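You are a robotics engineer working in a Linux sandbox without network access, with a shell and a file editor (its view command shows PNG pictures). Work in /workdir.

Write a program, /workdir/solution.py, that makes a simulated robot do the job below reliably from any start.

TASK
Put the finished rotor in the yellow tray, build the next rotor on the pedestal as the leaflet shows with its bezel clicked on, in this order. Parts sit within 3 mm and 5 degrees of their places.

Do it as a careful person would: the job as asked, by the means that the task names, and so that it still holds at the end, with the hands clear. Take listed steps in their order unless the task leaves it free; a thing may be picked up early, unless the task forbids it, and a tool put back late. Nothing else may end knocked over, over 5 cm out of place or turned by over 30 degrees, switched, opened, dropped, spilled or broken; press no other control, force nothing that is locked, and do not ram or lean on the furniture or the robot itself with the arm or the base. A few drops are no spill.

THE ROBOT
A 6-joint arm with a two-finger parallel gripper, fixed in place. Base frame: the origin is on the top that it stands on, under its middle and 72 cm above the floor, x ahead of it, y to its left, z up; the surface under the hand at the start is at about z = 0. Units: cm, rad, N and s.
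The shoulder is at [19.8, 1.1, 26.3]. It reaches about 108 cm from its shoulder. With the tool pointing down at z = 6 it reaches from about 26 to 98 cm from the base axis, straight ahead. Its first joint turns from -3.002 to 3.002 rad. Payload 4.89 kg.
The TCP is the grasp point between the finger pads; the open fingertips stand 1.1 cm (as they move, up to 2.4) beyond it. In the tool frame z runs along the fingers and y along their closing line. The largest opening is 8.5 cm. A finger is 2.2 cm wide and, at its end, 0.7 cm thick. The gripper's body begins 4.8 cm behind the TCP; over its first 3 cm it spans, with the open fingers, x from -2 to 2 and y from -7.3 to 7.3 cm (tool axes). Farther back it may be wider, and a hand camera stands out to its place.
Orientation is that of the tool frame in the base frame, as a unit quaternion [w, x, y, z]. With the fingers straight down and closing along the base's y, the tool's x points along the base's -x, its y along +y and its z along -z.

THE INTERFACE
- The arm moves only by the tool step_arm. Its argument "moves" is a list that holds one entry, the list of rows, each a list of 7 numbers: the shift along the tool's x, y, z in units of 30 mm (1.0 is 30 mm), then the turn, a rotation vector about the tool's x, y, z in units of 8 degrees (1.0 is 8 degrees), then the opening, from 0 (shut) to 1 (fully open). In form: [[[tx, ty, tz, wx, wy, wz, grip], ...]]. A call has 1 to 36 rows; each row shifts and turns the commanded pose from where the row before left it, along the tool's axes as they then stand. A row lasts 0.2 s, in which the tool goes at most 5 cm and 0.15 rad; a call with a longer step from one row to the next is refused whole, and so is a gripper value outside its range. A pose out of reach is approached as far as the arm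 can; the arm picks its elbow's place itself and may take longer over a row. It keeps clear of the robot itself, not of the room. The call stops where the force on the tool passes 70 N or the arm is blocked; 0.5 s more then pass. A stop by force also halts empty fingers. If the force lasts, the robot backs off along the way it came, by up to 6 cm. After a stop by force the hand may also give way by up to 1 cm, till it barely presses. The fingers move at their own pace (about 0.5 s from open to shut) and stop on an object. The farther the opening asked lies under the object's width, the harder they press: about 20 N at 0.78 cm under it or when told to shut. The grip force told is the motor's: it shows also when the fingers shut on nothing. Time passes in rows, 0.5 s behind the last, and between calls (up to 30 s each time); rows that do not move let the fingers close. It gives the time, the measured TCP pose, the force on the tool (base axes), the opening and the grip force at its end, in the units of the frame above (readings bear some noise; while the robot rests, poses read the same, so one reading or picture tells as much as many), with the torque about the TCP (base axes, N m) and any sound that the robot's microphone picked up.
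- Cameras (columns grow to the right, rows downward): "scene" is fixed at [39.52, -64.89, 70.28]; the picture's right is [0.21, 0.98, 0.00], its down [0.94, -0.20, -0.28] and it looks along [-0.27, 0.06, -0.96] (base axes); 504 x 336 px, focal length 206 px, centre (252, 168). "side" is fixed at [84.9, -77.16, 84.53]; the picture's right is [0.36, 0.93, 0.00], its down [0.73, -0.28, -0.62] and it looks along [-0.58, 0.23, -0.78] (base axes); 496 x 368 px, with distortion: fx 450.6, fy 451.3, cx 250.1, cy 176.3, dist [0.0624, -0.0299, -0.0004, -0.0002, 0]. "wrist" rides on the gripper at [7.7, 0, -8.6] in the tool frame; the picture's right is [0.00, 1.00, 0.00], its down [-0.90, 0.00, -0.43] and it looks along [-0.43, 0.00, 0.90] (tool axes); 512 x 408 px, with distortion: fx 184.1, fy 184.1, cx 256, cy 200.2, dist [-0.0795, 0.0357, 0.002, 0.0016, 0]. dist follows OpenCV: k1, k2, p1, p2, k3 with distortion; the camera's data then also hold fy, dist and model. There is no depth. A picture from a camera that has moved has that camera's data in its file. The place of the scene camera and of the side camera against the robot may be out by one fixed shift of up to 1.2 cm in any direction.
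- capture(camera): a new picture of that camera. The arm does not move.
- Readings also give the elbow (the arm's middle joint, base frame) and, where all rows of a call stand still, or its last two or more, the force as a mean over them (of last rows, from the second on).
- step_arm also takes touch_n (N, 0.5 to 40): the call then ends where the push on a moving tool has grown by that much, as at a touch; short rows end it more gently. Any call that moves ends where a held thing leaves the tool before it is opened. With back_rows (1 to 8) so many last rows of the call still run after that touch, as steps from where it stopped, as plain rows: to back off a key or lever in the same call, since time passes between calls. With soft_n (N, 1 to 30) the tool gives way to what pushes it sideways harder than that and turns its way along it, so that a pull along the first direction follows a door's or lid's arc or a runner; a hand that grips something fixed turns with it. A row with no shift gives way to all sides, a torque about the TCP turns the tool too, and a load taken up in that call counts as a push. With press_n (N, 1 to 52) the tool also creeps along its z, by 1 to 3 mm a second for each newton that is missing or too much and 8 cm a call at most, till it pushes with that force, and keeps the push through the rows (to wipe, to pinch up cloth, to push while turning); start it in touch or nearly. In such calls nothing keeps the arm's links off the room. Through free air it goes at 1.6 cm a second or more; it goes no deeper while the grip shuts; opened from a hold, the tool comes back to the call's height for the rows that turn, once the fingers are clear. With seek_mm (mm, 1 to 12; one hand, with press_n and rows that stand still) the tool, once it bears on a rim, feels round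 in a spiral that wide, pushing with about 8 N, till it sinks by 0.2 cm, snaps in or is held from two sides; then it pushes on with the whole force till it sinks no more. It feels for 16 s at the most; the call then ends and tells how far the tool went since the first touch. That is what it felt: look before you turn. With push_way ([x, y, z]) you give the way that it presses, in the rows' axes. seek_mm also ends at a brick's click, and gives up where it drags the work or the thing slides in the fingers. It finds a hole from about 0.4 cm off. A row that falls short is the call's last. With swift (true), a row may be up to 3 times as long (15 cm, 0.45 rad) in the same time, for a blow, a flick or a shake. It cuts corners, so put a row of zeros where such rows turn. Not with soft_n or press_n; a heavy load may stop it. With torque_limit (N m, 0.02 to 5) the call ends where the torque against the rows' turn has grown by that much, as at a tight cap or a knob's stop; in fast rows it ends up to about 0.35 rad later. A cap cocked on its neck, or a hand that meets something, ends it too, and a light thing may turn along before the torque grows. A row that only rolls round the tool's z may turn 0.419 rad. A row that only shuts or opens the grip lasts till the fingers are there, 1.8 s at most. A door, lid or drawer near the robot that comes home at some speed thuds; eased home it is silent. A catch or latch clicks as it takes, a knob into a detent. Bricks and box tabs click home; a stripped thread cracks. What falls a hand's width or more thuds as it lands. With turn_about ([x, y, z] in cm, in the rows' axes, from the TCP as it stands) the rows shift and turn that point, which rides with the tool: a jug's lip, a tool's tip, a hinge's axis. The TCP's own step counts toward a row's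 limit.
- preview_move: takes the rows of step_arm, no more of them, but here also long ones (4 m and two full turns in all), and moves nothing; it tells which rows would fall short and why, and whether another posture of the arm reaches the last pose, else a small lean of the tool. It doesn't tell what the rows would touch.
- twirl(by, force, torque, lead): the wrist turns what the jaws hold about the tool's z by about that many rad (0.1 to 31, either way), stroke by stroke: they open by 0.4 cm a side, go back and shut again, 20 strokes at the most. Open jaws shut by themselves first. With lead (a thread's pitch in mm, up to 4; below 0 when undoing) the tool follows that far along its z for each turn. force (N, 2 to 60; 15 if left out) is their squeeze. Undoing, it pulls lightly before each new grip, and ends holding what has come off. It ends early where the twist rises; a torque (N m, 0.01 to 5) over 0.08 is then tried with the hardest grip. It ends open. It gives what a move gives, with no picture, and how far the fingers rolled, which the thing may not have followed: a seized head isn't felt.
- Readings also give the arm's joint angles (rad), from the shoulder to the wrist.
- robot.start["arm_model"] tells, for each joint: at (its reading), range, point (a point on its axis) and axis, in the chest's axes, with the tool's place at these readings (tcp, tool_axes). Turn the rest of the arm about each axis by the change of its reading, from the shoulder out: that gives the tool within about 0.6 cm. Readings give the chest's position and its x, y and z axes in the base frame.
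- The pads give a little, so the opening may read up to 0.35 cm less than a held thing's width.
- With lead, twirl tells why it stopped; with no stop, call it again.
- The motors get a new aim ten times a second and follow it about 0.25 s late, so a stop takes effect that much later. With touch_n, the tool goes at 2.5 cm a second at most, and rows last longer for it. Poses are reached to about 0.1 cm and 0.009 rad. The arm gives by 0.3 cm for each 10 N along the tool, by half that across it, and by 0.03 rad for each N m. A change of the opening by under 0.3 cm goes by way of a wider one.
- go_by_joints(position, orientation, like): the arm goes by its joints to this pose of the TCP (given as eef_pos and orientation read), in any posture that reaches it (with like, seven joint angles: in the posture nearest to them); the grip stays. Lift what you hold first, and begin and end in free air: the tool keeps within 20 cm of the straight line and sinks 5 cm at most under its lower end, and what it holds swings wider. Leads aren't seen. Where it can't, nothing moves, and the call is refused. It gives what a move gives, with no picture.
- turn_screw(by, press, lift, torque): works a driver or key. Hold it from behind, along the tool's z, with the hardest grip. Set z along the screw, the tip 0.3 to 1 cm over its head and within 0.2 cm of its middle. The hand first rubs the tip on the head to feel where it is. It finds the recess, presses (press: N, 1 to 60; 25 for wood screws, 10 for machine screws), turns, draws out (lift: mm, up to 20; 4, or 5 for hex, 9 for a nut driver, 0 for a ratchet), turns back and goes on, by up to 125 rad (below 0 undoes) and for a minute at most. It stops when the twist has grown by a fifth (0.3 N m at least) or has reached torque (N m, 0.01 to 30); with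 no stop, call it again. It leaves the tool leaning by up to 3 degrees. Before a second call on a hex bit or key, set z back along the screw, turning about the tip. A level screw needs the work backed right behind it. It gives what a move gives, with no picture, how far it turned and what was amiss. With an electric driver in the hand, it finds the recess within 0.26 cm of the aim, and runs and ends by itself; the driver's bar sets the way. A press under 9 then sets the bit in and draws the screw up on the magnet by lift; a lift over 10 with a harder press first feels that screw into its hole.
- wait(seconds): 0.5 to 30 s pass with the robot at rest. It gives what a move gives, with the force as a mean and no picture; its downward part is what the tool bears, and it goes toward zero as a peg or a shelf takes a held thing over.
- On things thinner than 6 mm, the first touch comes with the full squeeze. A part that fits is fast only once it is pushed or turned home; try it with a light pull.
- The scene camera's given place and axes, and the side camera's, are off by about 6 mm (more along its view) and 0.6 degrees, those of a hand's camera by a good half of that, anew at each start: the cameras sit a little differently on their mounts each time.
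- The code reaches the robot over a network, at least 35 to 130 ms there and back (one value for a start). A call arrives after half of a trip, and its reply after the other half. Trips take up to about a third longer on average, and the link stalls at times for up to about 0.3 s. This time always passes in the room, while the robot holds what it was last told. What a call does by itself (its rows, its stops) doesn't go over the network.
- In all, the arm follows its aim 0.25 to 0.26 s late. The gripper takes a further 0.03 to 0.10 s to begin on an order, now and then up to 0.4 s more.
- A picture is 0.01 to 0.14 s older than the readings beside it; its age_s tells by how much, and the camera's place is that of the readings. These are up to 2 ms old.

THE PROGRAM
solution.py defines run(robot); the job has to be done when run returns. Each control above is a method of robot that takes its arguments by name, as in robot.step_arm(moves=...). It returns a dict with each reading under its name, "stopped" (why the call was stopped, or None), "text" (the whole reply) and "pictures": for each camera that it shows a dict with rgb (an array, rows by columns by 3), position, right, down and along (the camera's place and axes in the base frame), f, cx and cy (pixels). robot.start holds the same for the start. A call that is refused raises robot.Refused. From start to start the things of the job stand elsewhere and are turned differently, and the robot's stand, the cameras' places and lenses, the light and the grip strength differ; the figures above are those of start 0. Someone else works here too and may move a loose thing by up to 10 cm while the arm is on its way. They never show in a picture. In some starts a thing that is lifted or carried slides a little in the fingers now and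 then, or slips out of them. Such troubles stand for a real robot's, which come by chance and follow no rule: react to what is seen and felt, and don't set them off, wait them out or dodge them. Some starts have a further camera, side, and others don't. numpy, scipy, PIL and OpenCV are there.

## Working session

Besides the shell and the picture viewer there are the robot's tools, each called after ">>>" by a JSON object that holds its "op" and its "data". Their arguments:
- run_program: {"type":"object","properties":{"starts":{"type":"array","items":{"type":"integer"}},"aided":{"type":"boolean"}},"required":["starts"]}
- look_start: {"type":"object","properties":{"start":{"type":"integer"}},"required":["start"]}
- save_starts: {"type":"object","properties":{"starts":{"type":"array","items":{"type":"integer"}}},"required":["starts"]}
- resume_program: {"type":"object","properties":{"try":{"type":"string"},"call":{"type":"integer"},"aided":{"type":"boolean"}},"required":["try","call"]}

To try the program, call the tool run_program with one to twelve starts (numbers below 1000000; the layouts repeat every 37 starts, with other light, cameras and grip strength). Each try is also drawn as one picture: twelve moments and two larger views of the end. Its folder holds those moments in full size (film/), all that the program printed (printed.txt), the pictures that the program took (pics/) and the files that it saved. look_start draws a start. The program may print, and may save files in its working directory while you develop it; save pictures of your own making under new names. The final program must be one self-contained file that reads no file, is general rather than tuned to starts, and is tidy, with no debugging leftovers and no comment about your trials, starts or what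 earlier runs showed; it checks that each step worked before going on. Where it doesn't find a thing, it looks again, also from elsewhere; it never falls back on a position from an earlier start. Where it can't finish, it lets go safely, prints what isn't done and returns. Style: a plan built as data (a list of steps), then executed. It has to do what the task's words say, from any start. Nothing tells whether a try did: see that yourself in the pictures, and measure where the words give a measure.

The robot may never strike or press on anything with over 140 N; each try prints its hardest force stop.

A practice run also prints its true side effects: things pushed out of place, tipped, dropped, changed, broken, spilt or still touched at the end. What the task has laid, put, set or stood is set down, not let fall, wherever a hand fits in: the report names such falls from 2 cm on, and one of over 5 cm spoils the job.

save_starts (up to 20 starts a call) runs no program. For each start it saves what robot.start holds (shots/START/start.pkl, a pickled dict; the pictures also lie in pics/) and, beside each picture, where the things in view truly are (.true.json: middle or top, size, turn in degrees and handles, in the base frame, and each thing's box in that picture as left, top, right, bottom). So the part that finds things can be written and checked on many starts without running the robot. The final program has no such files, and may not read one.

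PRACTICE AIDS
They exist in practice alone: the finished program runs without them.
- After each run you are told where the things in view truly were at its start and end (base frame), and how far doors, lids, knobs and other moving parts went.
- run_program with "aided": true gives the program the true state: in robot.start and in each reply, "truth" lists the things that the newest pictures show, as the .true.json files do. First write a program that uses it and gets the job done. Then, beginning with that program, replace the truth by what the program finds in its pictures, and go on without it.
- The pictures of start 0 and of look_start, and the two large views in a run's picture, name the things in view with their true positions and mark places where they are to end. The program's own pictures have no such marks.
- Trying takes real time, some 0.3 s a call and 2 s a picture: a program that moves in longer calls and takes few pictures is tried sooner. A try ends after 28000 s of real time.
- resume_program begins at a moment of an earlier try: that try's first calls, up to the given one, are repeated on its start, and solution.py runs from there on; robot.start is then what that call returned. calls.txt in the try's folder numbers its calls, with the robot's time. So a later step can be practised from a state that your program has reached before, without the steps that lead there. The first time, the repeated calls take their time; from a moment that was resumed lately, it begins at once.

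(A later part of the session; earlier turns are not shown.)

```bash
cd /workdir && cat src/d_*.py src/e_*.py src/f_*.py
```

```text
# --------------------------------------------------------------------------------- robot

SHOULDER = np.array([6.0, 0.0, 26.3])
UPPER_ARM, FOREARM, SIDE, WRIST, HAND = 42.5, 39.2, 13.4, 10.0, 24.2
# Within these joint angles the arm has its elbow up and stays off its own post.
LOWEST = np.array([-1.86, -1.0, 0.22, -0.4, 0.5, -3.0])
HIGHEST = np.array([2.7, 1.9, 2.65, 3.9, 2.64, 3.0])
FULL_OPENING = 8.52
DOWN = pose(axes=np.diag([-1.0, 1.0, -1.0]))
ROBOT_BASE = Thing(Shape([Box((-17, -22, 0), (17, 15, 11)), Tube(11, 0, 36, at=(6, 0, 0))]), pose())


def joints_for(T):
    """The joint angles that bring the tool to this pose, or None."""
    x, y, z = T[:3, :3].T
    centre = T[:3, 3] - HAND * z - SHOULDER
    if norm(centre[:2]) < SIDE + 12:
        return None
    q1 = np.arctan2(centre[1], centre[0]) - np.arcsin(SIDE / norm(centre[:2]))
    ahead, left = polar(1, q1), polar(1, q1 + np.pi / 2)
    link = np.cross(z, left)
    link /= norm(link) + 1e-9
    out, up = (centre - WRIST * link) @ ahead, (centre - WRIST * link)[2]
    bend = (out ** 2 + up ** 2 - UPPER_ARM ** 2 - FOREARM ** 2) / (2 * UPPER_ARM * FOREARM)
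    q3 = np.arccos(np.clip(bend, -1, 1))
    q2 = np.arctan2(out, up) - np.arctan2(FOREARM * np.sin(q3), UPPER_ARM + FOREARM * bend)
    q = np.array([q1, q2, q3, q2 + q3 - np.arctan2(-link[2], link @ ahead),
                  np.arccos(np.clip(z @ left, -1, 1)), np.arctan2(y @ link, -x @ link)])
    return q if np.all((LOWEST < q) & (q < HIGHEST)) else None


def posture(q):
    """The tool's pose at these joint angles, and points along the arm from the elbow on."""
    ahead, left = polar(1, q[0]), polar(1, q[0] + np.pi / 2)
    upper, fore, link = (np.sin(a) * ahead + np.cos(a) * UP
                         for a in (q[1], q[1] + q[2], q[1] + q[2] - q[3] + np.pi / 2))
    z = np.cos(q[4]) * left + np.sin(q[4]) * np.cross(left, link)
    x = -np.cos(q[5]) * link - np.sin(q[5]) * np.cross(z, link)
    chain = np.cumsum([SHOULDER + UPPER_ARM * upper, FOREARM * fore, SIDE * left, WRIST * link], 0)
    points = np.vstack([np.linspace(a, b, n) for a, b, n in zip(chain, chain[1:], (8, 3, 3))])
    return pose(chain[-1] + HAND * z, np.array([x, np.cross(z, x), z]).T), points


def fingertip(opening):
    """How far the fingertips stand beyond the TCP."""
    return np.interp(opening, [0, 0.8, 2.1, 3.8, 6.0, 8.5], [2.37, 2.41, 2.41, 2.27, 1.87, 1.08])


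def hand_balls(opening):
    """Balls (x, y, z, radius) in the tool frame that cover the hand."""
    inside, tip = opening / 2, fingertip(opening)
    finger = [(np.linspace(-1.1, 1.1, 5), inside + np.array([0, 0.35, 0.7]), [tip], 0),
              ([-1.1, 0, 1.1], [inside, inside + 0.7], tip - np.array([0.7, 1.5, 2.5, 3.6]), 0),
              ([-0.75, 0, 0.75], [inside + 1.35], tip - np.array([0.65, 1.5, 2.5, 3.6]), 0),
              ([-0.6, 0.6], [inside + 0.9, inside + 2.4], [tip - 5.0], 0.9),
              ([0], [inside / 2 + 4.5], [tip / 2 - 6.2], 1.2), ([0], [6.2], [-7.0, -8.8], 1.2),
              ([0], [0, 2.2], [-7.0], 2.1), ([0], [0.5], [-11, -14, -17, -20], 4.0),
              ([8.2], [0], [-10.5], 2.3), ([-4.3], [0], [-10.5], 2.4)]
    half = np.vstack([np.c_[grid(xs, ys, zs), np.full(len(xs) * len(ys) * len(zs), radius)]
                      for xs, ys, zs, radius in finger])
    return np.vstack([half, half * (1, -1, 1, 1)])


def hand_shape(opening):
    """What of the gripper stands in the wrist camera's view."""
    inside, tip = opening / 2, fingertip(opening)
    return Shape([Box((-1.2, side * (inside - 0.08), -6), (1.2, side * (inside + 1.45), tip + 0.1))
                  for side in (-1, 1)] + [Box((-9, -30, -9), (1.9, 30, tip - 4.0))])


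def gaps(balls, tools, things, within=8.0):
    """For each tool pose, the least distance from the balls to the things."""
    points = np.vstack([apply(T, balls[:, :3]) for T in tools])
    found = np.min([thing.distance(points, within) for thing in things], axis=0)
    return (found.reshape(len(tools), -1) - balls[:, 3]).min(1)


class Arm:
    """Moves the tool and takes the wrist camera's pictures."""

    ROW_SHIFT, ROW_TURN = 3.0, 8 * DEG

    def __init__(self, robot):
        self.robot = robot
        self.mount = np.zeros(6)
        self.load, self.width = None, 0  # the held thing, posed in the tool frame, and its width
        self.heard = ""
        self.note(robot.start)
        self.grip = min(1.0, self.opening / FULL_OPENING)

    def note(self, reply):
        w, *xyz = reply["orientation"]
        self.T = pose(reply["eef_pos"], Rotation.from_quat([*xyz, w]).as_matrix())
        self.q = np.delete(reply["joint angles"], 2)
        self.opening, self.reply = reply["opening"], reply
        self.heard += str(reply.get("heard", ""))

    def rows(self, poses, step, twist):
        """Rows for straight moves through these poses."""
        rows, now = [], self.T
        for goal in poses:
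            way, spin = goal[:3, 3] - now[:3, 3], turn_between(now, goal)
            count = int(max(norm(way) / step, norm(spin) / twist)) + 1
            for k in range(count):
                axes = (now @ turn(*spin * k / count))[:3, :3]
                rows.append([*way @ axes / count / self.ROW_SHIFT, *spin / count / self.ROW_TURN,
                             self.grip])
            now = goal
        return np.array(rows).tolist()

    def send(self, rows, **options):
        """Run the rows; tell whether they all ran."""
        for first in range(0, len(rows), 36):
            self.note(self.robot.step_arm(moves=[rows[first:first + 36]], **options))
            if self.reply["stopped"] or "out of reach" in self.reply["text"]:
                return False
        return True

    def rest(self, count):
        return [[0.0] * 6 + [float(self.grip)]] * count

    def line(self, *poses, step=2.0, twist=0.12, **options):
        return self.send(self.rows(poses, step, twist), **options)

    def follow(self, path):
        """Go through these joint angles and come to rest."""
        return self.send(self.rows([posture(q)[0] for q in path], 4.5, 0.145) + self.rest(1))

    def settle(self, goal, within=0.05):
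        """Come to a pose nearby as exactly as the arm can."""
        for share in (1.0, 0.7, 0.6, 0.6, 0.5, 0.5):
            error = np.r_[apply(inverse(self.T), goal[:3, 3]), turn_between(self.T, goal)]
            if norm((goal - self.T)[:3, 3] * (1, 1, 0.4)) + 3 * norm(error[3:]) < within + 0.015:
                break
            self.line(nudged(self.T, share * error))

    def set_opening(self, opening):
        self.grip = float(np.clip(opening / FULL_OPENING, 0, 1))
        self.send(self.rest(1))

    def capture(self, past_load=True):
        hand = [Thing(hand_shape(self.opening), self.T)]
        if self.load and past_load:
            hand.append(Thing(self.load.shape, self.T @ self.load.T))
        picture = self.robot.capture(camera="wrist")["pictures"]["wrist"]
        return View(picture, self.T @ CAMERA, self.mount, hand)


def joint_path(*corners):
    """Closely spaced joint angles along the straight lines between these."""
    path = []
    for a, b in zip(corners, corners[1:]):
        A, B = posture(a)[0], posture(b)[0]
        count = int(max(np.abs(b - a).max() / 0.11, norm((B - A)[:3, 3]) / 3.2)) + 1
        path += list(np.linspace(a, b, count + 1)[1:])
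    return path


def raised(T, height):
    """Joint angles with the tool lifted to this height, drawn in as far as reach demands."""
    inward = (SHOULDER - T[:3, 3]) * (1, 1, 0)
    for pull in range(0, 30, 2):
        q = joints_for(shift(*inward / norm(inward) * pull + UP * max(0, height - T[2, 3])) @ T)
        if q is not None:
            return q
    return None


def viewpoint(target, distance, heading, slope):
    """The tool pose from which the target shows just clear of the fingers, this far away.

    The line of sight runs toward `heading` and down by `slope`.
    """
    sight = CAMERA @ turn(x=12 * DEG)
    T = turn(z=heading) @ turn(y=slope - np.arcsin(sight[2, 2])) @ DOWN
    return shift(*target - apply(T @ sight, distance * UP)) @ T


# ------------------------------------------------------------------------- the work cell

OVER_PARTS = Thing(TABLE.shape, shift(z=4.8))
OVER_LEAFLET = Thing(TABLE.shape, shift(z=26.5))
# In the leaflet's frame: its slope, on along the next station's leaflet, and the wall behind.
BACKDROP = Shape([Box((0, -90, 0), (12, 21, 29.7), LEAN), Box((18, -150, 0), (60, 150, 150))])
NEXT_STATION = Shape([Box((-12, -90, 0), (25, -38, 11))])
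# From a start with the elbow under the hand, these joint angles lead to the usual posture.
UNFOLDING = [(2.5, -1.45, 1.51, 0.06, 1.57, -1.57), (2.5, -1.2, 1.0, 1.37, 1.57, -1.57),
             (2.5, -1.2, 1.0, 1.37, 2.4, -1.57), (2.5, -0.75, 1.0, 1.82, 2.4, -1.57),
             (2.5, -0.2, 1.0, 2.37, 2.4, -1.57), (2.5, 0.0, 1.0, 2.57, 2.4, -1.57),
             (1.8, 0.0, 1.3, 2.0, 1.57, -1.57), (1.0, 0.0, 1.3, 1.3, 1.57, -1.0)]


class Cell:
    """What is known of the bench, and safe travel over it."""

    def __init__(self, robot):
        self.robot, self.arm = robot, Arm(robot)
        self.room = [ROBOT_BASE, OVER_LEAFLET]
        self.things = {}
        self.unsure = []  # room that a lost part may take up

    def others(self, name=None):
        return [thing for key, thing in self.things.items() if key != name]

    def clearance(self, path, opening=None, things=None):
        """The gap that the arm and the hand keep, per posture; by default that of free travel."""
        balls, load = hand_balls(self.arm.opening if opening is None else opening), self.arm.load
        if things is None:
            things = [OVER_PARTS, *self.unsure, *self.others()]
            if load:
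                balls = np.vstack([balls, np.pad(apply(load.T, load.shape.corners), ((0, 0), (0, 1)))])
        things = self.room + things
        tools, links = zip(*map(posture, path))
        arm = np.min([thing.distance(np.vstack(links), 12.0) for thing in things], axis=0) - 5.5
        return np.minimum(gaps(balls, tools, things), arm.reshape(len(path), -1).min(1))

    def route(self, goal):
        """A joint path to the goal that keeps its distance from everything, or None."""
        start = self.arm.q
        ends = [posture(q)[0] for q in (start, goal)]
        end_gaps = self.clearance([start, goal])
        lifts = [[(T[2, 3], q)] + [(z, raised(T, z)) for z in (12, 16, 20, 24, 29, 35, 42) if z > T[2, 3] + 1]
                 for T, q in zip(ends, (start, goal))]
        for pair in sorted(product(*lifts), key=lambda pair: pair[0][0] ** 2 + pair[1][0] ** 2):
            vias = [q for _, q in pair]
            if any(via is None for via in vias):
                continue
            path = joint_path(start, *vias, goal)
            tools = np.array([posture(q)[0] for q in path])
            need = np.min([gap - 0.4 + 0.2 * norm((tools - T)[:, :2, 3], axis=1)
                           + norm((tools - T)[:, :3, :3], axis=(1, 2))
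                           for gap, T in zip(end_gaps, ends)], axis=0)
            if np.all(self.clearance(path) >= np.minimum(need, 2.5)):
                return path
        return None

    def travel(self, goal):
        """Go to this tool pose; tell whether the tool got there."""
        q = joints_for(goal)
        path = None if q is None else self.route(q)
        if path is None:
            return False
        arrived = self.arm.follow(path)
        if self.arm.reply["stopped"]:
            raise Trouble(f"the move was {self.arm.reply['stopped']}")
        return arrived

    def look(self, target, distance, heading, slope):
        """A view of the target from about there, as far as the arm and the room allow."""
        screens = [thing for thing in self.others() if norm((thing.middle - target)[:2]) > 4
                   and thing.distance(target[None])[0] > 0.7]
        changes = product((0, 3, 6, 10, 16), span(180, 20), (0, -10, 10, -20, 20, -30, -40))
        for farther, aside, steeper in sorted(
                changes, key=lambda c: c[0] / 4 + abs(c[1]) / 35 + abs(c[2]) / 14):
            T = viewpoint(target, distance + farther, heading + aside * DEG, slope + steeper * DEG)
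            q = joints_for(T)
            if (q is not None and self.clearance([q])[0] > 2.0
                    and not any(thing.hides(target[None], (T @ CAMERA)[:3, 3]) for thing in screens)
                    and self.travel(T)):
                return self.arm.capture()
        raise Trouble("there is no place to look from")

    def look_around(self, target, distance, sides):
        """Views from several (heading, slope), in degrees; heading 0 is away from the robot."""
        outward = np.arctan2(*(target - SHOULDER)[1::-1])
        headings = [outward + heading * DEG for heading, _ in sides]
        turns = [abs(wrap(heading + np.pi - yaw_of(self.arm.T))) for heading in headings]
        order = list(zip(headings, sides))[::1 if turns[0] < turns[-1] else -1]
        return [self.look(target, distance, heading, slope * DEG) for heading, (_, slope) in order]

    def rise(self):
        """Bring the arm to its usual posture, with the hand above everything on the bench."""
        arm = self.arm
        if arm.q[1] < LOWEST[1]:
            arm.follow(joint_path(arm.q, *np.array(UNFOLDING[:4])))
            T = posture(UNFOLDING[4])[0]
            arm.note(self.robot.go_by_joints(
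                position=T[:3, 3].tolist(),
                orientation=np.roll(Rotation.from_matrix(T[:3, :3]).as_quat(), 1).tolist(),
                like=np.insert(UNFOLDING[4], 2, 0.0).tolist()))
            arm.follow(joint_path(arm.q, *np.array(UNFOLDING[5:])))
        elif arm.T[2, 3] < 34:
            arm.line(shift(z=34 - arm.T[2, 3]) @ arm.T)


# ------------------------------------------------------------------------ finding things

STATION = assembly((PEDESTAL, pose()), (ROTOR, SLEEVE_SEAT), period=2 * np.pi)
WORK_AREA = grid(span(28, 0.4), 8 + span(44, 0.4))  # in the bench frame
SURVEY_STOPS = [(x, y, 0) for k, y in enumerate((-20, 0, 20, 40)) for x in (-12, 4, 20)[::(-1) ** k]]
SIDES = ((-100, 60), (-35, 80), (35, 52), (100, 66))
OTHER_SIDES = ((-140, 68), (-65, 50), (70, 80), (150, 62))
# How high the lowest point of a loose part may be, on the bench and on the pedestal.
ON_BENCH, ON_PEDESTAL = (0, 0.4, 1.25, 2.5), np.arange(5.6, 11.5, 0.55)


def yellow_place(view):
    """Where on the bench the largest yellow patch of this view lies, or None."""
    yellow = cv2.inRange(cv2.cvtColor(view.rgb, cv2.COLOR_RGB2HSV), (17, 130, 70), (33, 255, 255))
    count, labels, stats, _ = cv2.connectedComponentsWithStats(yellow)
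    if count < 2 or stats[1:, cv2.CC_STAT_AREA].max() < 150:
        return None
    rows, columns = np.nonzero(labels == 1 + stats[1:, cv2.CC_STAT_AREA].argmax())
    return np.median(view.ground(np.c_[columns, rows], 1.0), axis=0) * (1, 1, 0)


class Finder(Cell):
    """Finds the things on the bench and keeps their poses in `things`."""

    def __init__(self, robot):
        super().__init__(robot)
        self.bench = None
        self.surveys, self.close_ups = {}, []  # views that hold till something is handled
        self.swing = 0  # degrees by which the close-ups are turned, to see things anew
        self.duds = []  # places where the fingers found nothing to hold

    def station_leads(self):
        """Where to seek the pedestal: by the tray, else all round the robot."""
        for camera in ("scene", "side"):
            if camera in self.robot.start["pictures"]:
                picture = self.robot.capture(camera=camera)["pictures"][camera]
                axes = np.transpose([picture[axis] for axis in ("right", "down", "along")])
                place = yellow_place(View(picture, pose(picture["position"], axes)))
                if place is not None and 30 < norm(place) < 110:
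                    yield place
        yield from polar(65, np.array([-25, -65, 20, 65, 110]) * DEG)

    def find_station(self):
        """Find the pedestal with the finished rotor, and trim the wrist camera's mount on it."""
        body = STATION.turned()
        for lead in self.station_leads():
            outward = np.arctan2(lead[1], lead[0])
            views = [self.look(lead + apply(turn(z=outward), offset), 44, outward, 74 * DEG)
                     for offset in ((-6, 0, 0), (-20, -10, 0), (-20, 10, 0))]
            places = lead + grid(span(32, 0.8), span(32, 0.8))
            T = best_pose(body, views, [pose()], places, blur=1.0, tile=12)
            views += self.look_around(apply(T, 10 * UP), 32, ((-90, 62), (0, 85), (80, 62), (160, 68)))
            T = trim_mount(body, views, T, LEVEL)
            T = fit(body, views, T, LEVEL, reaches=(2.0, 1.3), mount_slack=MOUNT_SLACK)
            T = spun(STATION, views[3:], T, LEVEL, ())
            if score(STATION, views[3:], T) > 0.2:
                break
            self.arm.mount[:] = 0
        else:
            raise NotFound("the pedestal with the finished rotor is not in sight")
        self.things = {"pedestal": Thing(PEDESTAL, T), "finished rotor": Thing(ROTOR, T @ SLEEVE_SEAT)}
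        self.find_furniture(views, T)
        views += self.look_around(apply(T, 8 * UP), 21, ((-130, 55), (-45, 58), (30, 85), (120, 55)))
        self.bench = fit(STATION, views, T, LEVEL, mount_slack=MOUNT_SLACK)
        self.things["pedestal"].T = self.bench
        self.things["finished rotor"].T = self.bench @ SLEEVE_SEAT
        self.find_tray(views)

    def find_furniture(self, views, bench):
        """Find the leaflet, which stands across the bench's x, and the rack before it."""
        for name, shape, turns, places in (
                ("leaflet", LEAFLET, span(8, 2), grid(22 + span(6, 0.4), span(16, 0.4))),
                ("rack", RACK, [0], grid(12 + span(8, 0.4), span(30, 0.4)))):
            T = best_pose(shape, views, [bench @ turn(z=angle * DEG) for angle in turns],
                          places @ bench[:3, :3].T, blur=1.0, others=self.others(), tile=20)
            self.things[name] = Thing(shape, fit(shape, views, T, LEVEL, self.others()))
        self.room = [ROBOT_BASE, Thing(BACKDROP, self.things["leaflet"].T), Thing(NEXT_STATION, bench)]

    def find_tray(self, views):
        """Find the tray in these views, else look for it round the pedestal."""
        others = self.others("tray")
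        for stop in (0, 18, 0), (-10, 10, 0), (5, 30, 0), (0, -15, 0):
            places = [place for place in map(yellow_place, views) if place is not None]
            if places:
                near = np.median(places, axis=0) + grid(span(8, 0.5), span(8, 0.5))
                turns = [turn(z=angle * DEG) for angle in range(0, 90, 4)]
                T = best_pose(TRAY, views, turns, near, blur=1.0, others=others, tile=20)
                T = fit(TRAY, views, T, LEVEL, others)
                if score(TRAY, views, T, others) > 0.2:
                    self.things["tray"] = Thing(TRAY, T)
                    return
            views = self.look_around(apply(self.bench, stop), 34, SIDES[1:3])
        raise NotFound("the tray is not in sight")

    def forget_views(self):
        self.surveys, self.close_ups = {}, []

    def survey(self, heading):
        if heading not in self.surveys:
            self.surveys[heading] = [
                self.look(apply(self.bench, stop), 30, yaw_of(self.bench) + heading * DEG, 76 * DEG)
                for stop in SURVEY_STOPS]
        return self.surveys[heading]

    def close_up(self, shape, place, sides):
        for seen, kind, views in self.close_ups:
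            if norm(seen - place) < 1.5 and kind == (sides, shape.small):
                return views
        views = self.look_around(place, 14 + 1.2 * shape.size, np.add(sides, (self.swing, 0)))
        self.close_ups.append((place, (sides, shape.small), views))
        return views

    def leads(self, shape, views, places):
        """The places on the bench where these views show something like the shape."""
        others = self.others()
        solid = self.room + [thing for thing in others if thing.shape is not PEDESTAL]
        places = places[np.min([thing.distance(places + 3 * UP) for thing in solid], axis=0) > 0]
        standing = scan(shape.turned(), views, [pose()], places, 0.8, others, tile=8)[0]
        odd = oddness(views, places + 1.8 * UP, 2.2 + 0.65 * shape.size ** 2, others)
        found = (peaks(standing + odd, places, 8, 2.2) if shape.small
                 else peaks(standing, places, 2, 6) + peaks(odd, places, 2, 8))
        return [(place + shape.centre[2] * UP, 1.0 + 0.5 * shape.size, ON_BENCH) for place in found]

    def search_rounds(self, shape, last):
        """Lists of (place, radius, heights) to look at, each with the likeness that will do."""
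        on_top = [(apply(self.bench, 9 * UP), 4.5, ON_PEDESTAL)]
        if last is not None:
            if norm((last - self.bench[:3, 3])[:2]) < 7 and last[2] > 6:
                yield on_top, SURE
                on_top = []
            last = last * (1, 1, 0)
            views = self.look_around(last, 28, SIDES)
            yield self.leads(shape, views, last + grid(span(18, 0.4), span(18, 0.4))), LIKELY
        for heading in (0, 80, -80):
            leads = self.leads(shape, self.survey(heading), apply(self.bench, WORK_AREA))
            yield leads + (on_top if last is not None and not heading else []), POSSIBLE
            self.close_ups, self.swing = [], wrap(self.swing + 25, 80)

    def examine(self, shape, place, radius, heights):
        """The likeness and pose of the shape at a place; in doubt, look from more sides."""
        views = self.close_up(shape, place, SIDES)
        merit, T = recognise(shape, views, place, radius, heights, self.others())
        if merit > FAINT and (merit < SURE or tilt_of(T) > 2 * DEG):
            place = apply(T, shape.centre)
            views = views + self.close_up(shape, place, OTHER_SIDES)
            merit, T = recognise(shape, views, place, 0.8, heights, self.others())
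        for dud in self.duds:
            if merit and norm(apply(T, shape.centre) - dud) < 0.8:
                merit *= 0.7
        return merit, T

    def find(self, name, shape, last=None, rounds=None):
        """Find a part, first round the place where it was last known to be, then everywhere."""
        self.things.pop(name, None)
        self.arm.set_opening(0)
        if last is not None:
            heap = Shape([Tube(4.5 + shape.size, 0, 13 + shape.size)])
            self.unsure = [Thing(heap, self.bench), Thing(TABLE.shape, shift(z=1.8 * shape.size))]
        best = 0, None
        for leads, enough in islice(self.search_rounds(shape, last), rounds):
            for lead in leads:
                if best[0] < SURE:
                    best = max(best, self.examine(shape, *lead), key=lambda option: option[0])
            if best[0] > enough:
                self.things[name], self.unsure = Thing(shape, best[1]), []
                return
        raise NotFound(f"the {name} is not in sight")

    def still_there(self, name):
        """Whether a new view shows the thing where it was found."""
        thing, others = self.things[name], self.others(name)
        places = grid(span(3, 0.1), span(3, 0.1))
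        scores = scan(thing.shape, [self.arm.capture()], [thing.T], places, others=others, tile=7)[0]
        here = scores[norm(places, axis=1) < 0.35].max()
        self.there_score = here, scores.max()
        return here > max(0.06, 0.55 * scores.max())
```

```bash
cd /workdir && cat src/g_*.py src/h_*.py src/dev.py; cat src/b_shapes.py | head -5
```

```text
# -------------------------------------------------------------------------------- grasps

# grip: where the fingertips' edge crosses the part; they close along its y, turned by a spin.
# width, opening, release: the gap between the fingers when holding, before and after it.
# entry: how far above its seat the part first engages; shorts: how far above it may be let go.
Part = namedtuple("Part", "shape grip spins width opening release entry shorts clicks",
                  defaults=((0,), False))
# grip: the tool in the part's frame; pick, seat: the part's pose, turned as suits the hand.
Grasp = namedtuple("Grasp", "cost grip pick seat short")

HOVER = 4.5  # the hand comes and goes straight up and down within this height


def grips(part):
    """The tool poses in which the part can be held, with their costs, the plainest first."""
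    balls, itself = hand_balls(part.opening), [Thing(part.shape, pose())]
    pitches = span(150 if part.shape.small else 60, 10) * DEG
    options = [(3 * abs(pitch) - 0.5 * np.clip(pitch, -1, 1) + 2 * abs(higher)
                + 1.5 * abs(aside - 0.6 * np.sin(pitch)), spin, pitch, aside, higher)
               for spin, pitch, aside, higher
               in product(part.spins, pitches, span(0.6, 0.3), (0, -0.3, 0.3, 0.55))]
    for cost, spin, pitch, aside, higher in sorted(options):
        # Square to a round part, the pads have to reach past its axis.
        depth = fingertip(part.width) - 0.45 * np.sin(pitch) ** 8
        grip = (part.grip @ shift(z=higher) @ turn(z=spin * DEG) @ turn(y=pitch) @ DOWN
                @ shift(aside, 0, -depth))
        if gaps(balls, [grip], itself)[0] > 0.1:
            yield cost, grip


def twins(shape, T):
    """The poses in which the shape fills the same room as in this one."""
    level = 0 if shape.period else np.arctan2(T[2, 1], T[2, 0])
    angles = np.arange(0, 2 * np.pi - 0.01, shape.period or 15 * DEG)
    return [T @ turn(z=level + angle) for angle in angles]


def crowding(gap):
    """The cost of working this close to other things."""
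    return np.where(gap < 0.15, np.inf, 5 * np.maximum(0, 0.6 - gap))


def strain(path):
    """The cost of working at these joint angles."""
    if any(q is None for q in path):
        return np.inf
    return 6 * max(0, 0.25 - np.minimum(path - LOWEST, HIGHEST - path).min()) + 0.05 * abs(path[0][5])


def easiest(cell, poses, grip, opening, height, things, limit):
    """Of these poses of a part the easiest to come straight down to, if it costs under the limit."""
    tools, best = [T @ grip for T in poses], (np.inf, None)
    leans = [3 * abs(tool[2, 1]) for tool in tools]
    floors = leans + crowding(gaps(hand_balls(opening), tools, things, 4.7))
    floors = [floor + strain([joints_for(tool)]) if floor < limit else np.inf
              for floor, tool in zip(floors, tools)]
    for k in np.argsort(floors):
        if floors[k] >= min(limit, best[0] - 0.1):
            break
        path = [joints_for(shift(z=z) @ tools[k]) for z in (0, 0.7, 1.5, 3, height)]
        if strain(path) < np.inf:
            cost = leans[k] + strain(path) + crowding(cell.clearance(path, opening, things).min())
            best = min(best, (cost, poses[k]), key=lambda option: option[0])
    return best


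def plan_grasp(cell, name, part, seat):
    """The best way to take the part from where it lies to its seat, or None."""
    best, things = Grasp(np.inf, None, None, None, 0), [TABLE, *cell.others(name)]
    picks, seats = twins(part.shape, cell.things[name].T), twins(part.shape, seat)
    for cost, grip in grips(part):
        if cost >= best.cost:
            break
        taking, pick = easiest(cell, picks, grip, part.opening, HOVER, things, best.cost - cost)
        for short in part.shorts:
            if cost + taking + short < best.cost:
                placing, seat = easiest(cell, seats, shift(z=short) @ grip, part.release,
                                        part.entry + 3, things, best.cost - cost - taking - short)
                if cost + taking + short + placing < best.cost:
                    best = Grasp(cost + taking + short + placing, grip, pick, seat, short)
    return None if best.grip is None else best


# ------------------------------------------------------------------------------- the job

Step = namedtuple("Step", "name part onto seat")

ACROSS = turn(z=90 * DEG)
A_ROTOR = Part(ROTOR, shift(z=5.45), range(0, 120, 15), 3.35, 5.2, 5.2, 3.0)
A_SLEEVE = Part(SLEEVE, shift(4.8, 0, 2.2) @ ACROSS, (0, 180), 0.4, 2.1, 1.7, 0.7)
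A_CARRIER = Part(CARRIER, shift(z=3.5), (0, 30, 60, 90), 3.02, 4.2, 3.8, 3.5)
A_STUD = Part(STUD, shift(z=2.1), (0,), 1.37, 2.5, 1.9, 1.7, (0, 0.4, 0.8))
A_HUB = Part(HUB, shift(z=2.4), (0,), 3.35, 4.6, 4.2, 2.0, (0, 0.4, 0.8))
A_BEZEL = Part(BEZEL, shift(5.0, 0, 1.35) @ ACROSS, (0, 180), 0.35, 1.9, 1.6, 0.8, clicks=True)

PLAN = [Step("finished rotor", A_ROTOR, "tray", shift(z=0.4)),
        Step("sleeve", A_SLEEVE, "pedestal", SLEEVE_SEAT),
        Step("carrier", A_CARRIER, "pedestal", CARRIER_SEAT),
        Step("first stud", A_STUD, "carrier", STUD_SEATS[0]),
        Step("second stud", A_STUD, "carrier", STUD_SEATS[1]),
        Step("third stud", A_STUD, "carrier", STUD_SEATS[2]),
        Step("hub", A_HUB, "carrier", HUB_SEAT),
        Step("bezel", A_BEZEL, "pedestal", BEZEL_SEAT)]

# Slacks of a held part about its place between the pads, and of a part in its seat.
CARRIED = np.array([0, 0, 0.4, 0, 0, 0])
BUMPED = np.array([0.1, 0.03, 0.4, 0.02, 0.1, 0.02])
SEATED = np.array([0.3, 0.3, 0.3, 0, 0, 0.1])
# Where a part is tried, about the expected place, until it goes in.
PROBES = [np.zeros(3)] * 2 + list(polar(0.2, np.array([0, 180, 90, 270]) * DEG))
ATTEMPTS = 8


class Builder(Finder):
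    """Carries out the steps of the plan."""

    def __init__(self, robot):
        super().__init__(robot)
        self.last_seen = {}  # where each part was that has to be found anew

    def go(self, tool):
        if not self.travel(tool):
            raise Trouble("the hand did not get there")
        self.check_hold()

    def holding(self):
        """Whether what was gripped is still between the fingers."""
        arm = self.arm
        if abs(arm.opening - arm.width) > 0.2:
            arm.load = None
        return arm.load is not None

    def check_hold(self):
        if self.arm.load and not self.holding():
            raise Trouble("it has left the hand")

    def measure_load(self, slack):
        """See how far a part has slid or swung between the pads; the fingers hide a small one."""
        arm, shape = self.arm, self.arm.load.shape
        self.load_score = 0
        if shape.small:
            return
        T, views = arm.T @ arm.load.T, [arm.capture(past_load=False)]
        pads = arm.T @ shift(z=fingertip(arm.width) - 0.5)
        pads = pads @ turn(y=np.arctan2(pads[2, 0], pads[2, 2]))
        swings = [pads @ turn(y=swing) @ inverse(pads) @ T for swing in span(3 * slack[4], 0.03)]
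        slides = grid(span(3 * slack[0], 0.08), [0], span(3 * slack[2], 0.08)) @ pads[:3, :3].T
        T = best_pose(shape, views, swings, slides, blur=0.6)
        T = fit(shape, views, T, slack, reaches=(1.3, 0.9, 0.7), pivot=pads)
        self.load_score = score(shape, views, T)
        if score(shape, views, T) > 0.12:
            arm.load.T = inverse(arm.T) @ T

    def pick(self, name, part, grasp):
        arm, tool = self.arm, grasp.pick @ grasp.grip
        arm.set_opening(part.opening)
        self.go(shift(z=HOVER) @ tool)
        if not self.still_there(name):
            raise Trouble("it is no longer where it was")
        arm.settle(shift(z=HOVER) @ tool, 0.1)
        arm.line(shift(z=0.3) @ tool, step=0.45, touch_n=6)
        if arm.T[2, 3] > tool[2, 3] + 0.6:
            self.duds.append(self.things[name].middle)
            raise Trouble("something is in the fingers' way")
        arm.settle(tool)
        self.forget_views()
        arm.set_opening(0)
        offset = apply(inverse(tool), arm.T[:3, 3]) * (1, 0, 1)
        arm.load, arm.width = Thing(part.shape, shift(*-offset) @ inverse(grasp.grip)), part.width
        arm.heard = ""
        if not self.holding():
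            self.duds.append(self.things[name].middle)
            raise Trouble("the fingers did not get hold of it")
        del self.things[name]
        arm.line(shift(z=1) @ tool, step=0.4)
        arm.line(shift(z=HOVER) @ tool, step=1.2)
        self.check_hold()

    def lower(self, height, touch):
        """Go straight down to this height; tell whether nothing was touched."""
        arm = self.arm
        free = height > arm.T[2, 3] or arm.line(shift(z=height - arm.T[2, 3]) @ arm.T,
                                                 step=0.15, touch_n=touch)
        self.check_hold()
        return free

    def insert(self, part, seat, short):
        """Lower the held part until it is `short` of its seat; where it meets a rim, try again."""
        arm = self.arm
        self.go(shift(z=part.entry + 3) @ seat @ inverse(arm.load.T))
        for count, probe in enumerate(PROBES):
            self.measure_load(BUMPED if count else CARRIED)
            tool = shift(*probe) @ seat @ inverse(arm.load.T)
            arm.line(shift(z=part.entry + 1) @ tool, step=1.0)
            arm.settle(shift(z=part.entry + 1) @ tool, 0.08)
            if self.lower(tool[2, 3] + part.entry + 0.15, 3):
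                arm.settle(shift(z=part.entry + 0.15) @ tool)
            self.aimed = (arm.T - tool)[:3, 3]
            for touch in (3, 6):
                self.lower(tool[2, 3] + (short or -0.25), touch)
                above = arm.T[2, 3] - tool[2, 3] - short
                if above < 0.15:
                    break
            self.depth = (arm.T - tool)[:3, 3], count
            if above < max(0.4, (part.entry - short) / 2):
                return
            arm.line(shift(z=part.entry + 2) @ tool, step=1.0)
            self.check_hold()
        raise Trouble("it does not go in")

    def click(self):
        """Press the held part down until it is heard to click."""
        arm = self.arm
        for force in (8, 12, 16, 22):
            if "snap" not in arm.heard:
                arm.send(arm.rest(8), press_n=force, push_way=(-arm.T[2, :3]).tolist())
        arm.line(shift(z=0.02) @ arm.T)
        if "snap" not in arm.heard:
            raise Trouble("it does not click")

    def let_go(self, opening):
        arm = self.arm
        arm.set_opening(opening)
        arm.load = None
        arm.line(shift(z=2.5) @ arm.T, step=0.8)
        arm.line(shift(z=2.0) @ arm.T)

    def give_up(self, name, part, grasp):
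        """Put a part that is still held back where it came from; note where to seek it."""
        arm, home = self.arm, grasp.pick @ grasp.grip
        if self.holding():
            arm.line(shift(z=part.entry + 1) @ arm.T, step=1.0)
            with suppress(Trouble):
                self.go(shift(z=HOVER) @ home)
                arm.settle(shift(z=HOVER) @ home)
            arm.line(shift(z=home[2, 3] - 0.3 - arm.T[2, 3]) @ arm.T, step=0.25, touch_n=4)
        if self.things.pop(name, None):
            self.last_seen[name] = home[:3, 3]
        else:
            # A part that falls is missed a moment later, so it lies somewhat back along the way.
            back = (home - arm.T)[:3, 3] * (1, 1, 0)
            self.last_seen[name] = arm.T[:3, 3] + back * min(0.5, 5 / (norm(back) + 0.1))
        self.let_go(max(part.release, arm.opening))
        self.forget_views()

    def move(self, name, part, grasp, onto=None):
        """Take the part from where it lies to the grasp's seat; if that fails, let go safely."""
        try:
            self.pick(name, part, grasp)
            if onto == "tray":
                grasp = grasp._replace(seat=self.follow_tray(grasp.seat))
            self.insert(part, grasp.seat, grasp.short)
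            if part.clicks:
                self.click()
            if onto == "carrier":
                self.true_up_carrier()
        except (Trouble, NotFound, self.robot.Refused):
            self.give_up(name, part, grasp)
            raise
        self.let_go(part.release)

    def set_aside(self, name, part):
        """Stand a part on a free spot; failing that, lay it there with its head toward the arm."""
        spot, shape = self.free_spot(name), part.shape
        part = part._replace(release=part.opening, entry=0.3, shorts=(0,), clicks=False)
        inward = np.arctan2(*(SHOULDER - spot)[1::-1])
        lying = [turn(z=inward + angle * DEG) @ shape.tipped(shape.rests[:1], np.inf)[0]
                 for angle in (0, 80, -80) if shape.small]
        for attitude in (pose(), *lying):
            grasp = plan_grasp(self, name, part, shift(*spot) @ attitude)
            if grasp:
                self.move(name, part, grasp)
                self.last_seen[name] = spot
                return
        self.duds.append(self.things.pop(name).middle)
        self.last_seen[name] = self.duds[-1]
        raise Trouble("the hand cannot get at it")

    def follow_tray(self, seat):
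        """Go over a seat in the tray; if the tray has been moved, the seat goes with it."""
        before = self.things["tray"].T
        self.go(shift(z=7) @ seat @ inverse(self.arm.load.T))
        if not self.still_there("tray"):
            self.find_tray(self.look_around(before[:3, 3], 34, SIDES[1:3]))
        return shift(*(self.things["tray"].T - before)[:3, 3]) @ seat

    def true_up_carrier(self):
        """Turn the carrier square to the bench by the part that is held in it."""
        carrier = self.things["carrier"]
        askew = wrap(yaw_of(carrier.T) - yaw_of(self.bench @ CARRIER_SEAT), THIRD)
        if abs(askew) > 1.5 * DEG:
            square = carrier.T @ turn(z=-askew)
            self.arm.line(square @ inverse(carrier.T) @ self.arm.T, step=0.1)
            carrier.T = square

    def seat_of(self, step):
        return self.things[step.onto].T @ step.seat

    def inspect(self, step):
        """Look at the part in its seat and note its pose, or that it has to be sought."""
        shape, holder, seat = step.part.shape, self.things[step.onto], self.seat_of(step)
        self.things[step.name] = Thing(shape, seat)
        self.arm.set_opening(0)
        views = self.look_around(apply(seat, shape.centre), 17, ((-90, 62), (0, 70), (90, 62)))
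        if step.onto == "carrier":
            holder.T = fit(CARRIER, views, holder.T, LEVEL, self.others(step.onto))
        others = self.others(step.name)
        T = spun(shape, views, fit(shape.turned(), views, self.seat_of(step), SEATED, others), SEATED, others)
        self.things[step.name].T = T
        self.seat_score = score(shape, views, T, others), inverse(self.seat_of(step)) @ T
        if score(shape, views, T, others) < 0.3:
            self.last_seen[step.name] = self.things.pop(step.name).middle
            raise Trouble("it is not seen in its seat")

    def is_seated(self, step):
        part, off = step.part, inverse(self.seat_of(step)) @ self.things[step.name].T
        return (norm(off[:2, 3]) < (2 if step.onto == "tray" else 0.3) and abs(off[2, 3]) < 0.25
                and tilt_of(off) < 8 * DEG and (not part.clicks or "snap" in self.arm.heard)
                and (step.onto == "tray" or not part.shape.period
                     or abs(wrap(yaw_of(off), part.shape.period)) < 6 * DEG))

    def free_spot(self, name):
        """A place on the bench with room all round, in easy reach."""
        places = apply(self.bench, WORK_AREA)[::7]
        room = np.min([thing.distance(places + UP, 14.0) for thing in self.room + self.others(name)], 0)
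        reach = norm((places - SHOULDER)[:, :2], axis=1)
        return places[np.argmax(room - 0.3 * np.maximum(abs(reach - 58) - 10, 0)
                                - 0.05 * norm(places - self.things[name].middle, axis=1))]

    def take_stock(self):
        """Find all the parts, so that the hand can keep clear of them."""
        for step in sorted(PLAN, key=lambda step: -step.part.shape.size):
            if step.name not in self.things:
                with suppress(NotFound):  # it is sought again when its turn comes
                    self.find(step.name, step.part.shape, rounds=1)

    def look_over(self):
        self.arm.set_opening(0)
        self.find_station()
        self.take_stock()
        return True

    def advance(self, step):
        """Bring the step nearer its end; tell whether it is done."""
        name, part = step.name, step.part
        if name not in self.things:
            self.find(name, part.shape, self.last_seen.get(name))
        if self.is_seated(step):
            return True
        upright = tilt_of(self.things[name].T) < 6 * DEG
        grasp = upright and plan_grasp(self, name, part, self.seat_of(step))
        if not grasp:
            self.set_aside(name, part)
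            return False
        self.move(name, part, grasp, step.onto)
        self.inspect(step)
        return self.is_seated(step)

    def persist(self, subject, attempt, *arguments):
        """Repeat an attempt until it works."""
        for _ in range(ATTEMPTS):
            try:
                if attempt(*arguments):
                    return
            except (Trouble, self.robot.Refused) as trouble:
                print(f"{subject}: {trouble}")
                self.rise()
        raise Trouble(f"no success with the {subject}")


def run(robot):
    builder, to_do = Builder(robot), list(PLAN)
    try:
        builder.rise()
        builder.persist("bench", builder.look_over)
        while to_do:
            builder.persist(to_do[0].name, builder.advance, to_do[0])
            to_do.pop(0)
    except (Trouble, NotFound, robot.Refused) as trouble:
        print(f"Stopped: {trouble}. Not done: {', '.join(step.name for step in to_do)}.")
    builder.rise()


# ---- development recorder
import pickle, time, traceback
np.set_printoptions(suppress=True, linewidth=200, precision=2)
_LOG = open('dev.txt', 'w')
def say(*a, loud=False):
    _print(f'[{REC.calls}]', *a, file=_LOG, flush=True)
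    if loud: _print(f'[{REC.calls}]', *a)
_print = print
class Recorder:
    def __init__(s, robot):
        s._r = robot; s.start = robot.start; s.Refused = robot.Refused; s.log = []; s.last = robot.start; s.tag = ''; s.calls = 0; s.truth = robot.start.get('truth'); s.b = None; s.known = {}
    def __getattr__(s, name):
        f = getattr(s._r, name)
        def call(**k):
            rep = f(**k); s.calls += 1
            if name == 'capture':
                pic = {a: b for a, b in rep['pictures'][k['camera']].items() if a != 'rgb'}
                arm = s.b.arm
                s.log.append(dict(pic=pic, cam=k['camera'], eef_pos=s.last['eef_pos'], orientation=s.last['orientation'], opening=s.last['opening'], truth=rep.get('truth'), tag=s.tag, call=s.calls,
                                  mount=arm.mount.copy(), load=None if arm.load is None else arm.load.T.copy(), things={n: t.T.copy() for n, t in s.b.things.items()}))
                s.truth = rep.get('truth')
            elif name != 'preview_move':
                s.last = rep
                st = rep['stopped']
                if st or 'out of reach' in rep['text'] or 'heard' in rep:
                    say('   !', name, (st or '')[:70], rep.get('heard', ''), 'REACH' * ('out of reach' in rep['text']), rep['eef_pos'], rep['ft_force'], rep['opening'], loud=bool(st and 'as much as was asked' not in st))
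            return rep
        return call
def versus(shape, T):
    """estimate minus truth"""
    key = {id(ROTOR): 'rotor', id(SLEEVE): 'sleeve', id(CARRIER): 'carrier', id(STUD): 'stud', id(HUB): 'hub', id(BEZEL): 'bezel', id(TRAY): 'tray'}[id(shape)]
    c = apply(T, shape.centre); tt = [t for e in REC.log[-3:] for t in e['truth'] or [] if key in t['name'] and 'centre' in t][::-1]
    if not tt: return f'at {c} tilt {tilt_of(T)/DEG:.0f}'
    t = min(tt, key=lambda t: round(norm(c - t['centre']) / 2))
    yaw = wrap(yaw_of(T) - (t['yaw'] + 90 * (key in ('carrier', 'rotor'))) * DEG, shape.period) / DEG if shape.period else 0
    return f"at {c} err {c - t['centre']} tilt {tilt_of(T)/DEG:.1f}/{t['tilt']} dyaw {yaw:.1f}"
def hook(cls, name, after):
    f = getattr(cls, name)
    def g(self, *a, **k):
        old, REC.tag = REC.tag, name + ' ' + (a[0] if a and isinstance(a[0], str) else a[0].name if a and isinstance(a[0], Step) else REC.tag.partition(' ')[2])
        try: r = f(self, *a, **k)
        except (Trouble, NotFound) as e: say(name, 'TROUBLE', e); raise
        finally: REC.tag = old
        after(self, r, *a); return r
    setattr(cls, name, g)
hook(Builder, 'find_station', lambda s, r: say('station', versus(ROTOR, s.things['finished rotor'].T), 'mount', s.arm.mount * [1, 1, 1, 100, 100, 100], 'rack', (inverse(s.bench) @ s.things['rack'].T)[:2, 3], 'leaf', (inverse(s.bench) @ s.things['leaflet'].T)[:2, 3], 'tray', (inverse(s.bench) @ s.things['tray'].T)[:2, 3]))
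hook(Builder, 'find', lambda s, r, n, sh, *a: say('find', n, versus(sh, s.things[n].T)))
hook(Builder, 'measure_load', lambda s, r, sl: say('  load', 'B' if sl is BUMPED else 'C', f'{s.load_score:.2f} o{s.arm.opening}', versus(s.arm.load.shape, s.arm.T @ s.arm.load.T), 'inhand', apply(s.arm.load.T, s.arm.load.shape.centre)))
hook(Builder, 'still_there', lambda s, r, n: say('  there', n, np.array(s.there_score), versus(s.things[n].shape, s.things[n].T)))
hook(Builder, 'insert', lambda s, r, *a: say('  inserted', s.aimed, *s.depth))
hook(Builder, 'inspect', lambda s, r, st: say('SEAT', st.name, f'{s.seat_score[0]:.2f}', 'off', s.seat_score[1][:3, 3], f'tilt {tilt_of(s.seat_score[1])/DEG:.1f} yaw {yaw_of(s.seat_score[1])/DEG:.1f}', versus(st.part.shape, s.things[st.name].T)))
_plan, _recognise, _run, _init = plan_grasp, recognise, run, Builder.__init__
def plan_grasp(cell, name, part, seat):
    t = time.time(); g = _plan(cell, name, part, seat)
    if g is None: say('plan', name, 'NONE', f't {time.time() - t:.0f}'); return g
    say('plan', name, f'cost {g.cost:.1f} tilt {tilt_of(g.pick @ g.grip @ DOWN)/DEG:.0f}/{tilt_of(g.seat @ g.grip @ DOWN)/DEG:.0f} short {g.short} t {time.time() - t:.0f}', 'inhand', apply(inverse(g.grip), part.shape.centre), f'to {g.seat[:3, 3]} {tilt_of(g.seat)/DEG:.0f}'); return g
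def recognise(shape, views, near, radius, heights, others):
    t = time.time(); r = _recognise(shape, views, near, radius, heights, others); say(f'    rec{len(views)} {r[0]:.2f} t {time.time() - t:.0f}', r[1] is not None and versus(shape, r[1])); return r
def print(*a): say('PRINT', *a, loud=True)
DROPS = 0.35
_pick, _follow, _line = Builder.pick, Arm.follow, Arm.line
def pick(self, name, part, grasp):
    _pick(self, name, part, grasp)
    if name not in REC.known and REC.rng.random() < DROPS: REC.drop = name
    REC.known[name] = 1
def follow(self, path):
    if not (REC.drop and self.load): return _follow(self, path)
    rows = self.rows([posture(q)[0] for q in path], 4.5, 0.145); k = int(len(rows) * REC.rng.random() ** 1.3)
    rows = (rows + self.rest(4))[:k + 3]
    for r in rows[k:]: r[6] = (self.width + 1.5) / 8.52
    self.send(rows[-36:]) if len(rows) <= 36 else self.send(rows); self.set_opening(0); say('INJECT', REC.drop, k, self.T[:3, 3], loud=True); REC.drop = None
    self.reply['stopped'] = 'injected'; return False
Builder.pick, Arm.follow = pick, follow
def _i(self, robot): REC.b = self; _init(self, robot)
Builder.__init__ = _i
def run(robot):
    global REC
    REC = Recorder(robot); t = time.time(); REC.drop = None; REC.rng = np.random.default_rng(int(robot.start['pictures']['wrist']['rgb'].sum()))
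    try: _run(REC)
    except Exception: say(traceback.format_exc()); _print('EXC', traceback.format_exc()[-200:])
    pickle.dump(REC.log, open('log.pkl', 'wb')); say('end', REC.last.get('clock'), 'pics', len(REC.log), 'real', round(time.time() - t), 'cpu', round(time.process_time()), 'MB', __import__('resource').getrusage(0).ru_maxrss // 1024, loud=True)
# -------------------------------------------------------------------------------- things
# The bench frame has its origin under the pedestal's middle, x toward the leaflet and z up.

THIRD = 120 * DEG
STUD_CIRCLE = 2.87
```

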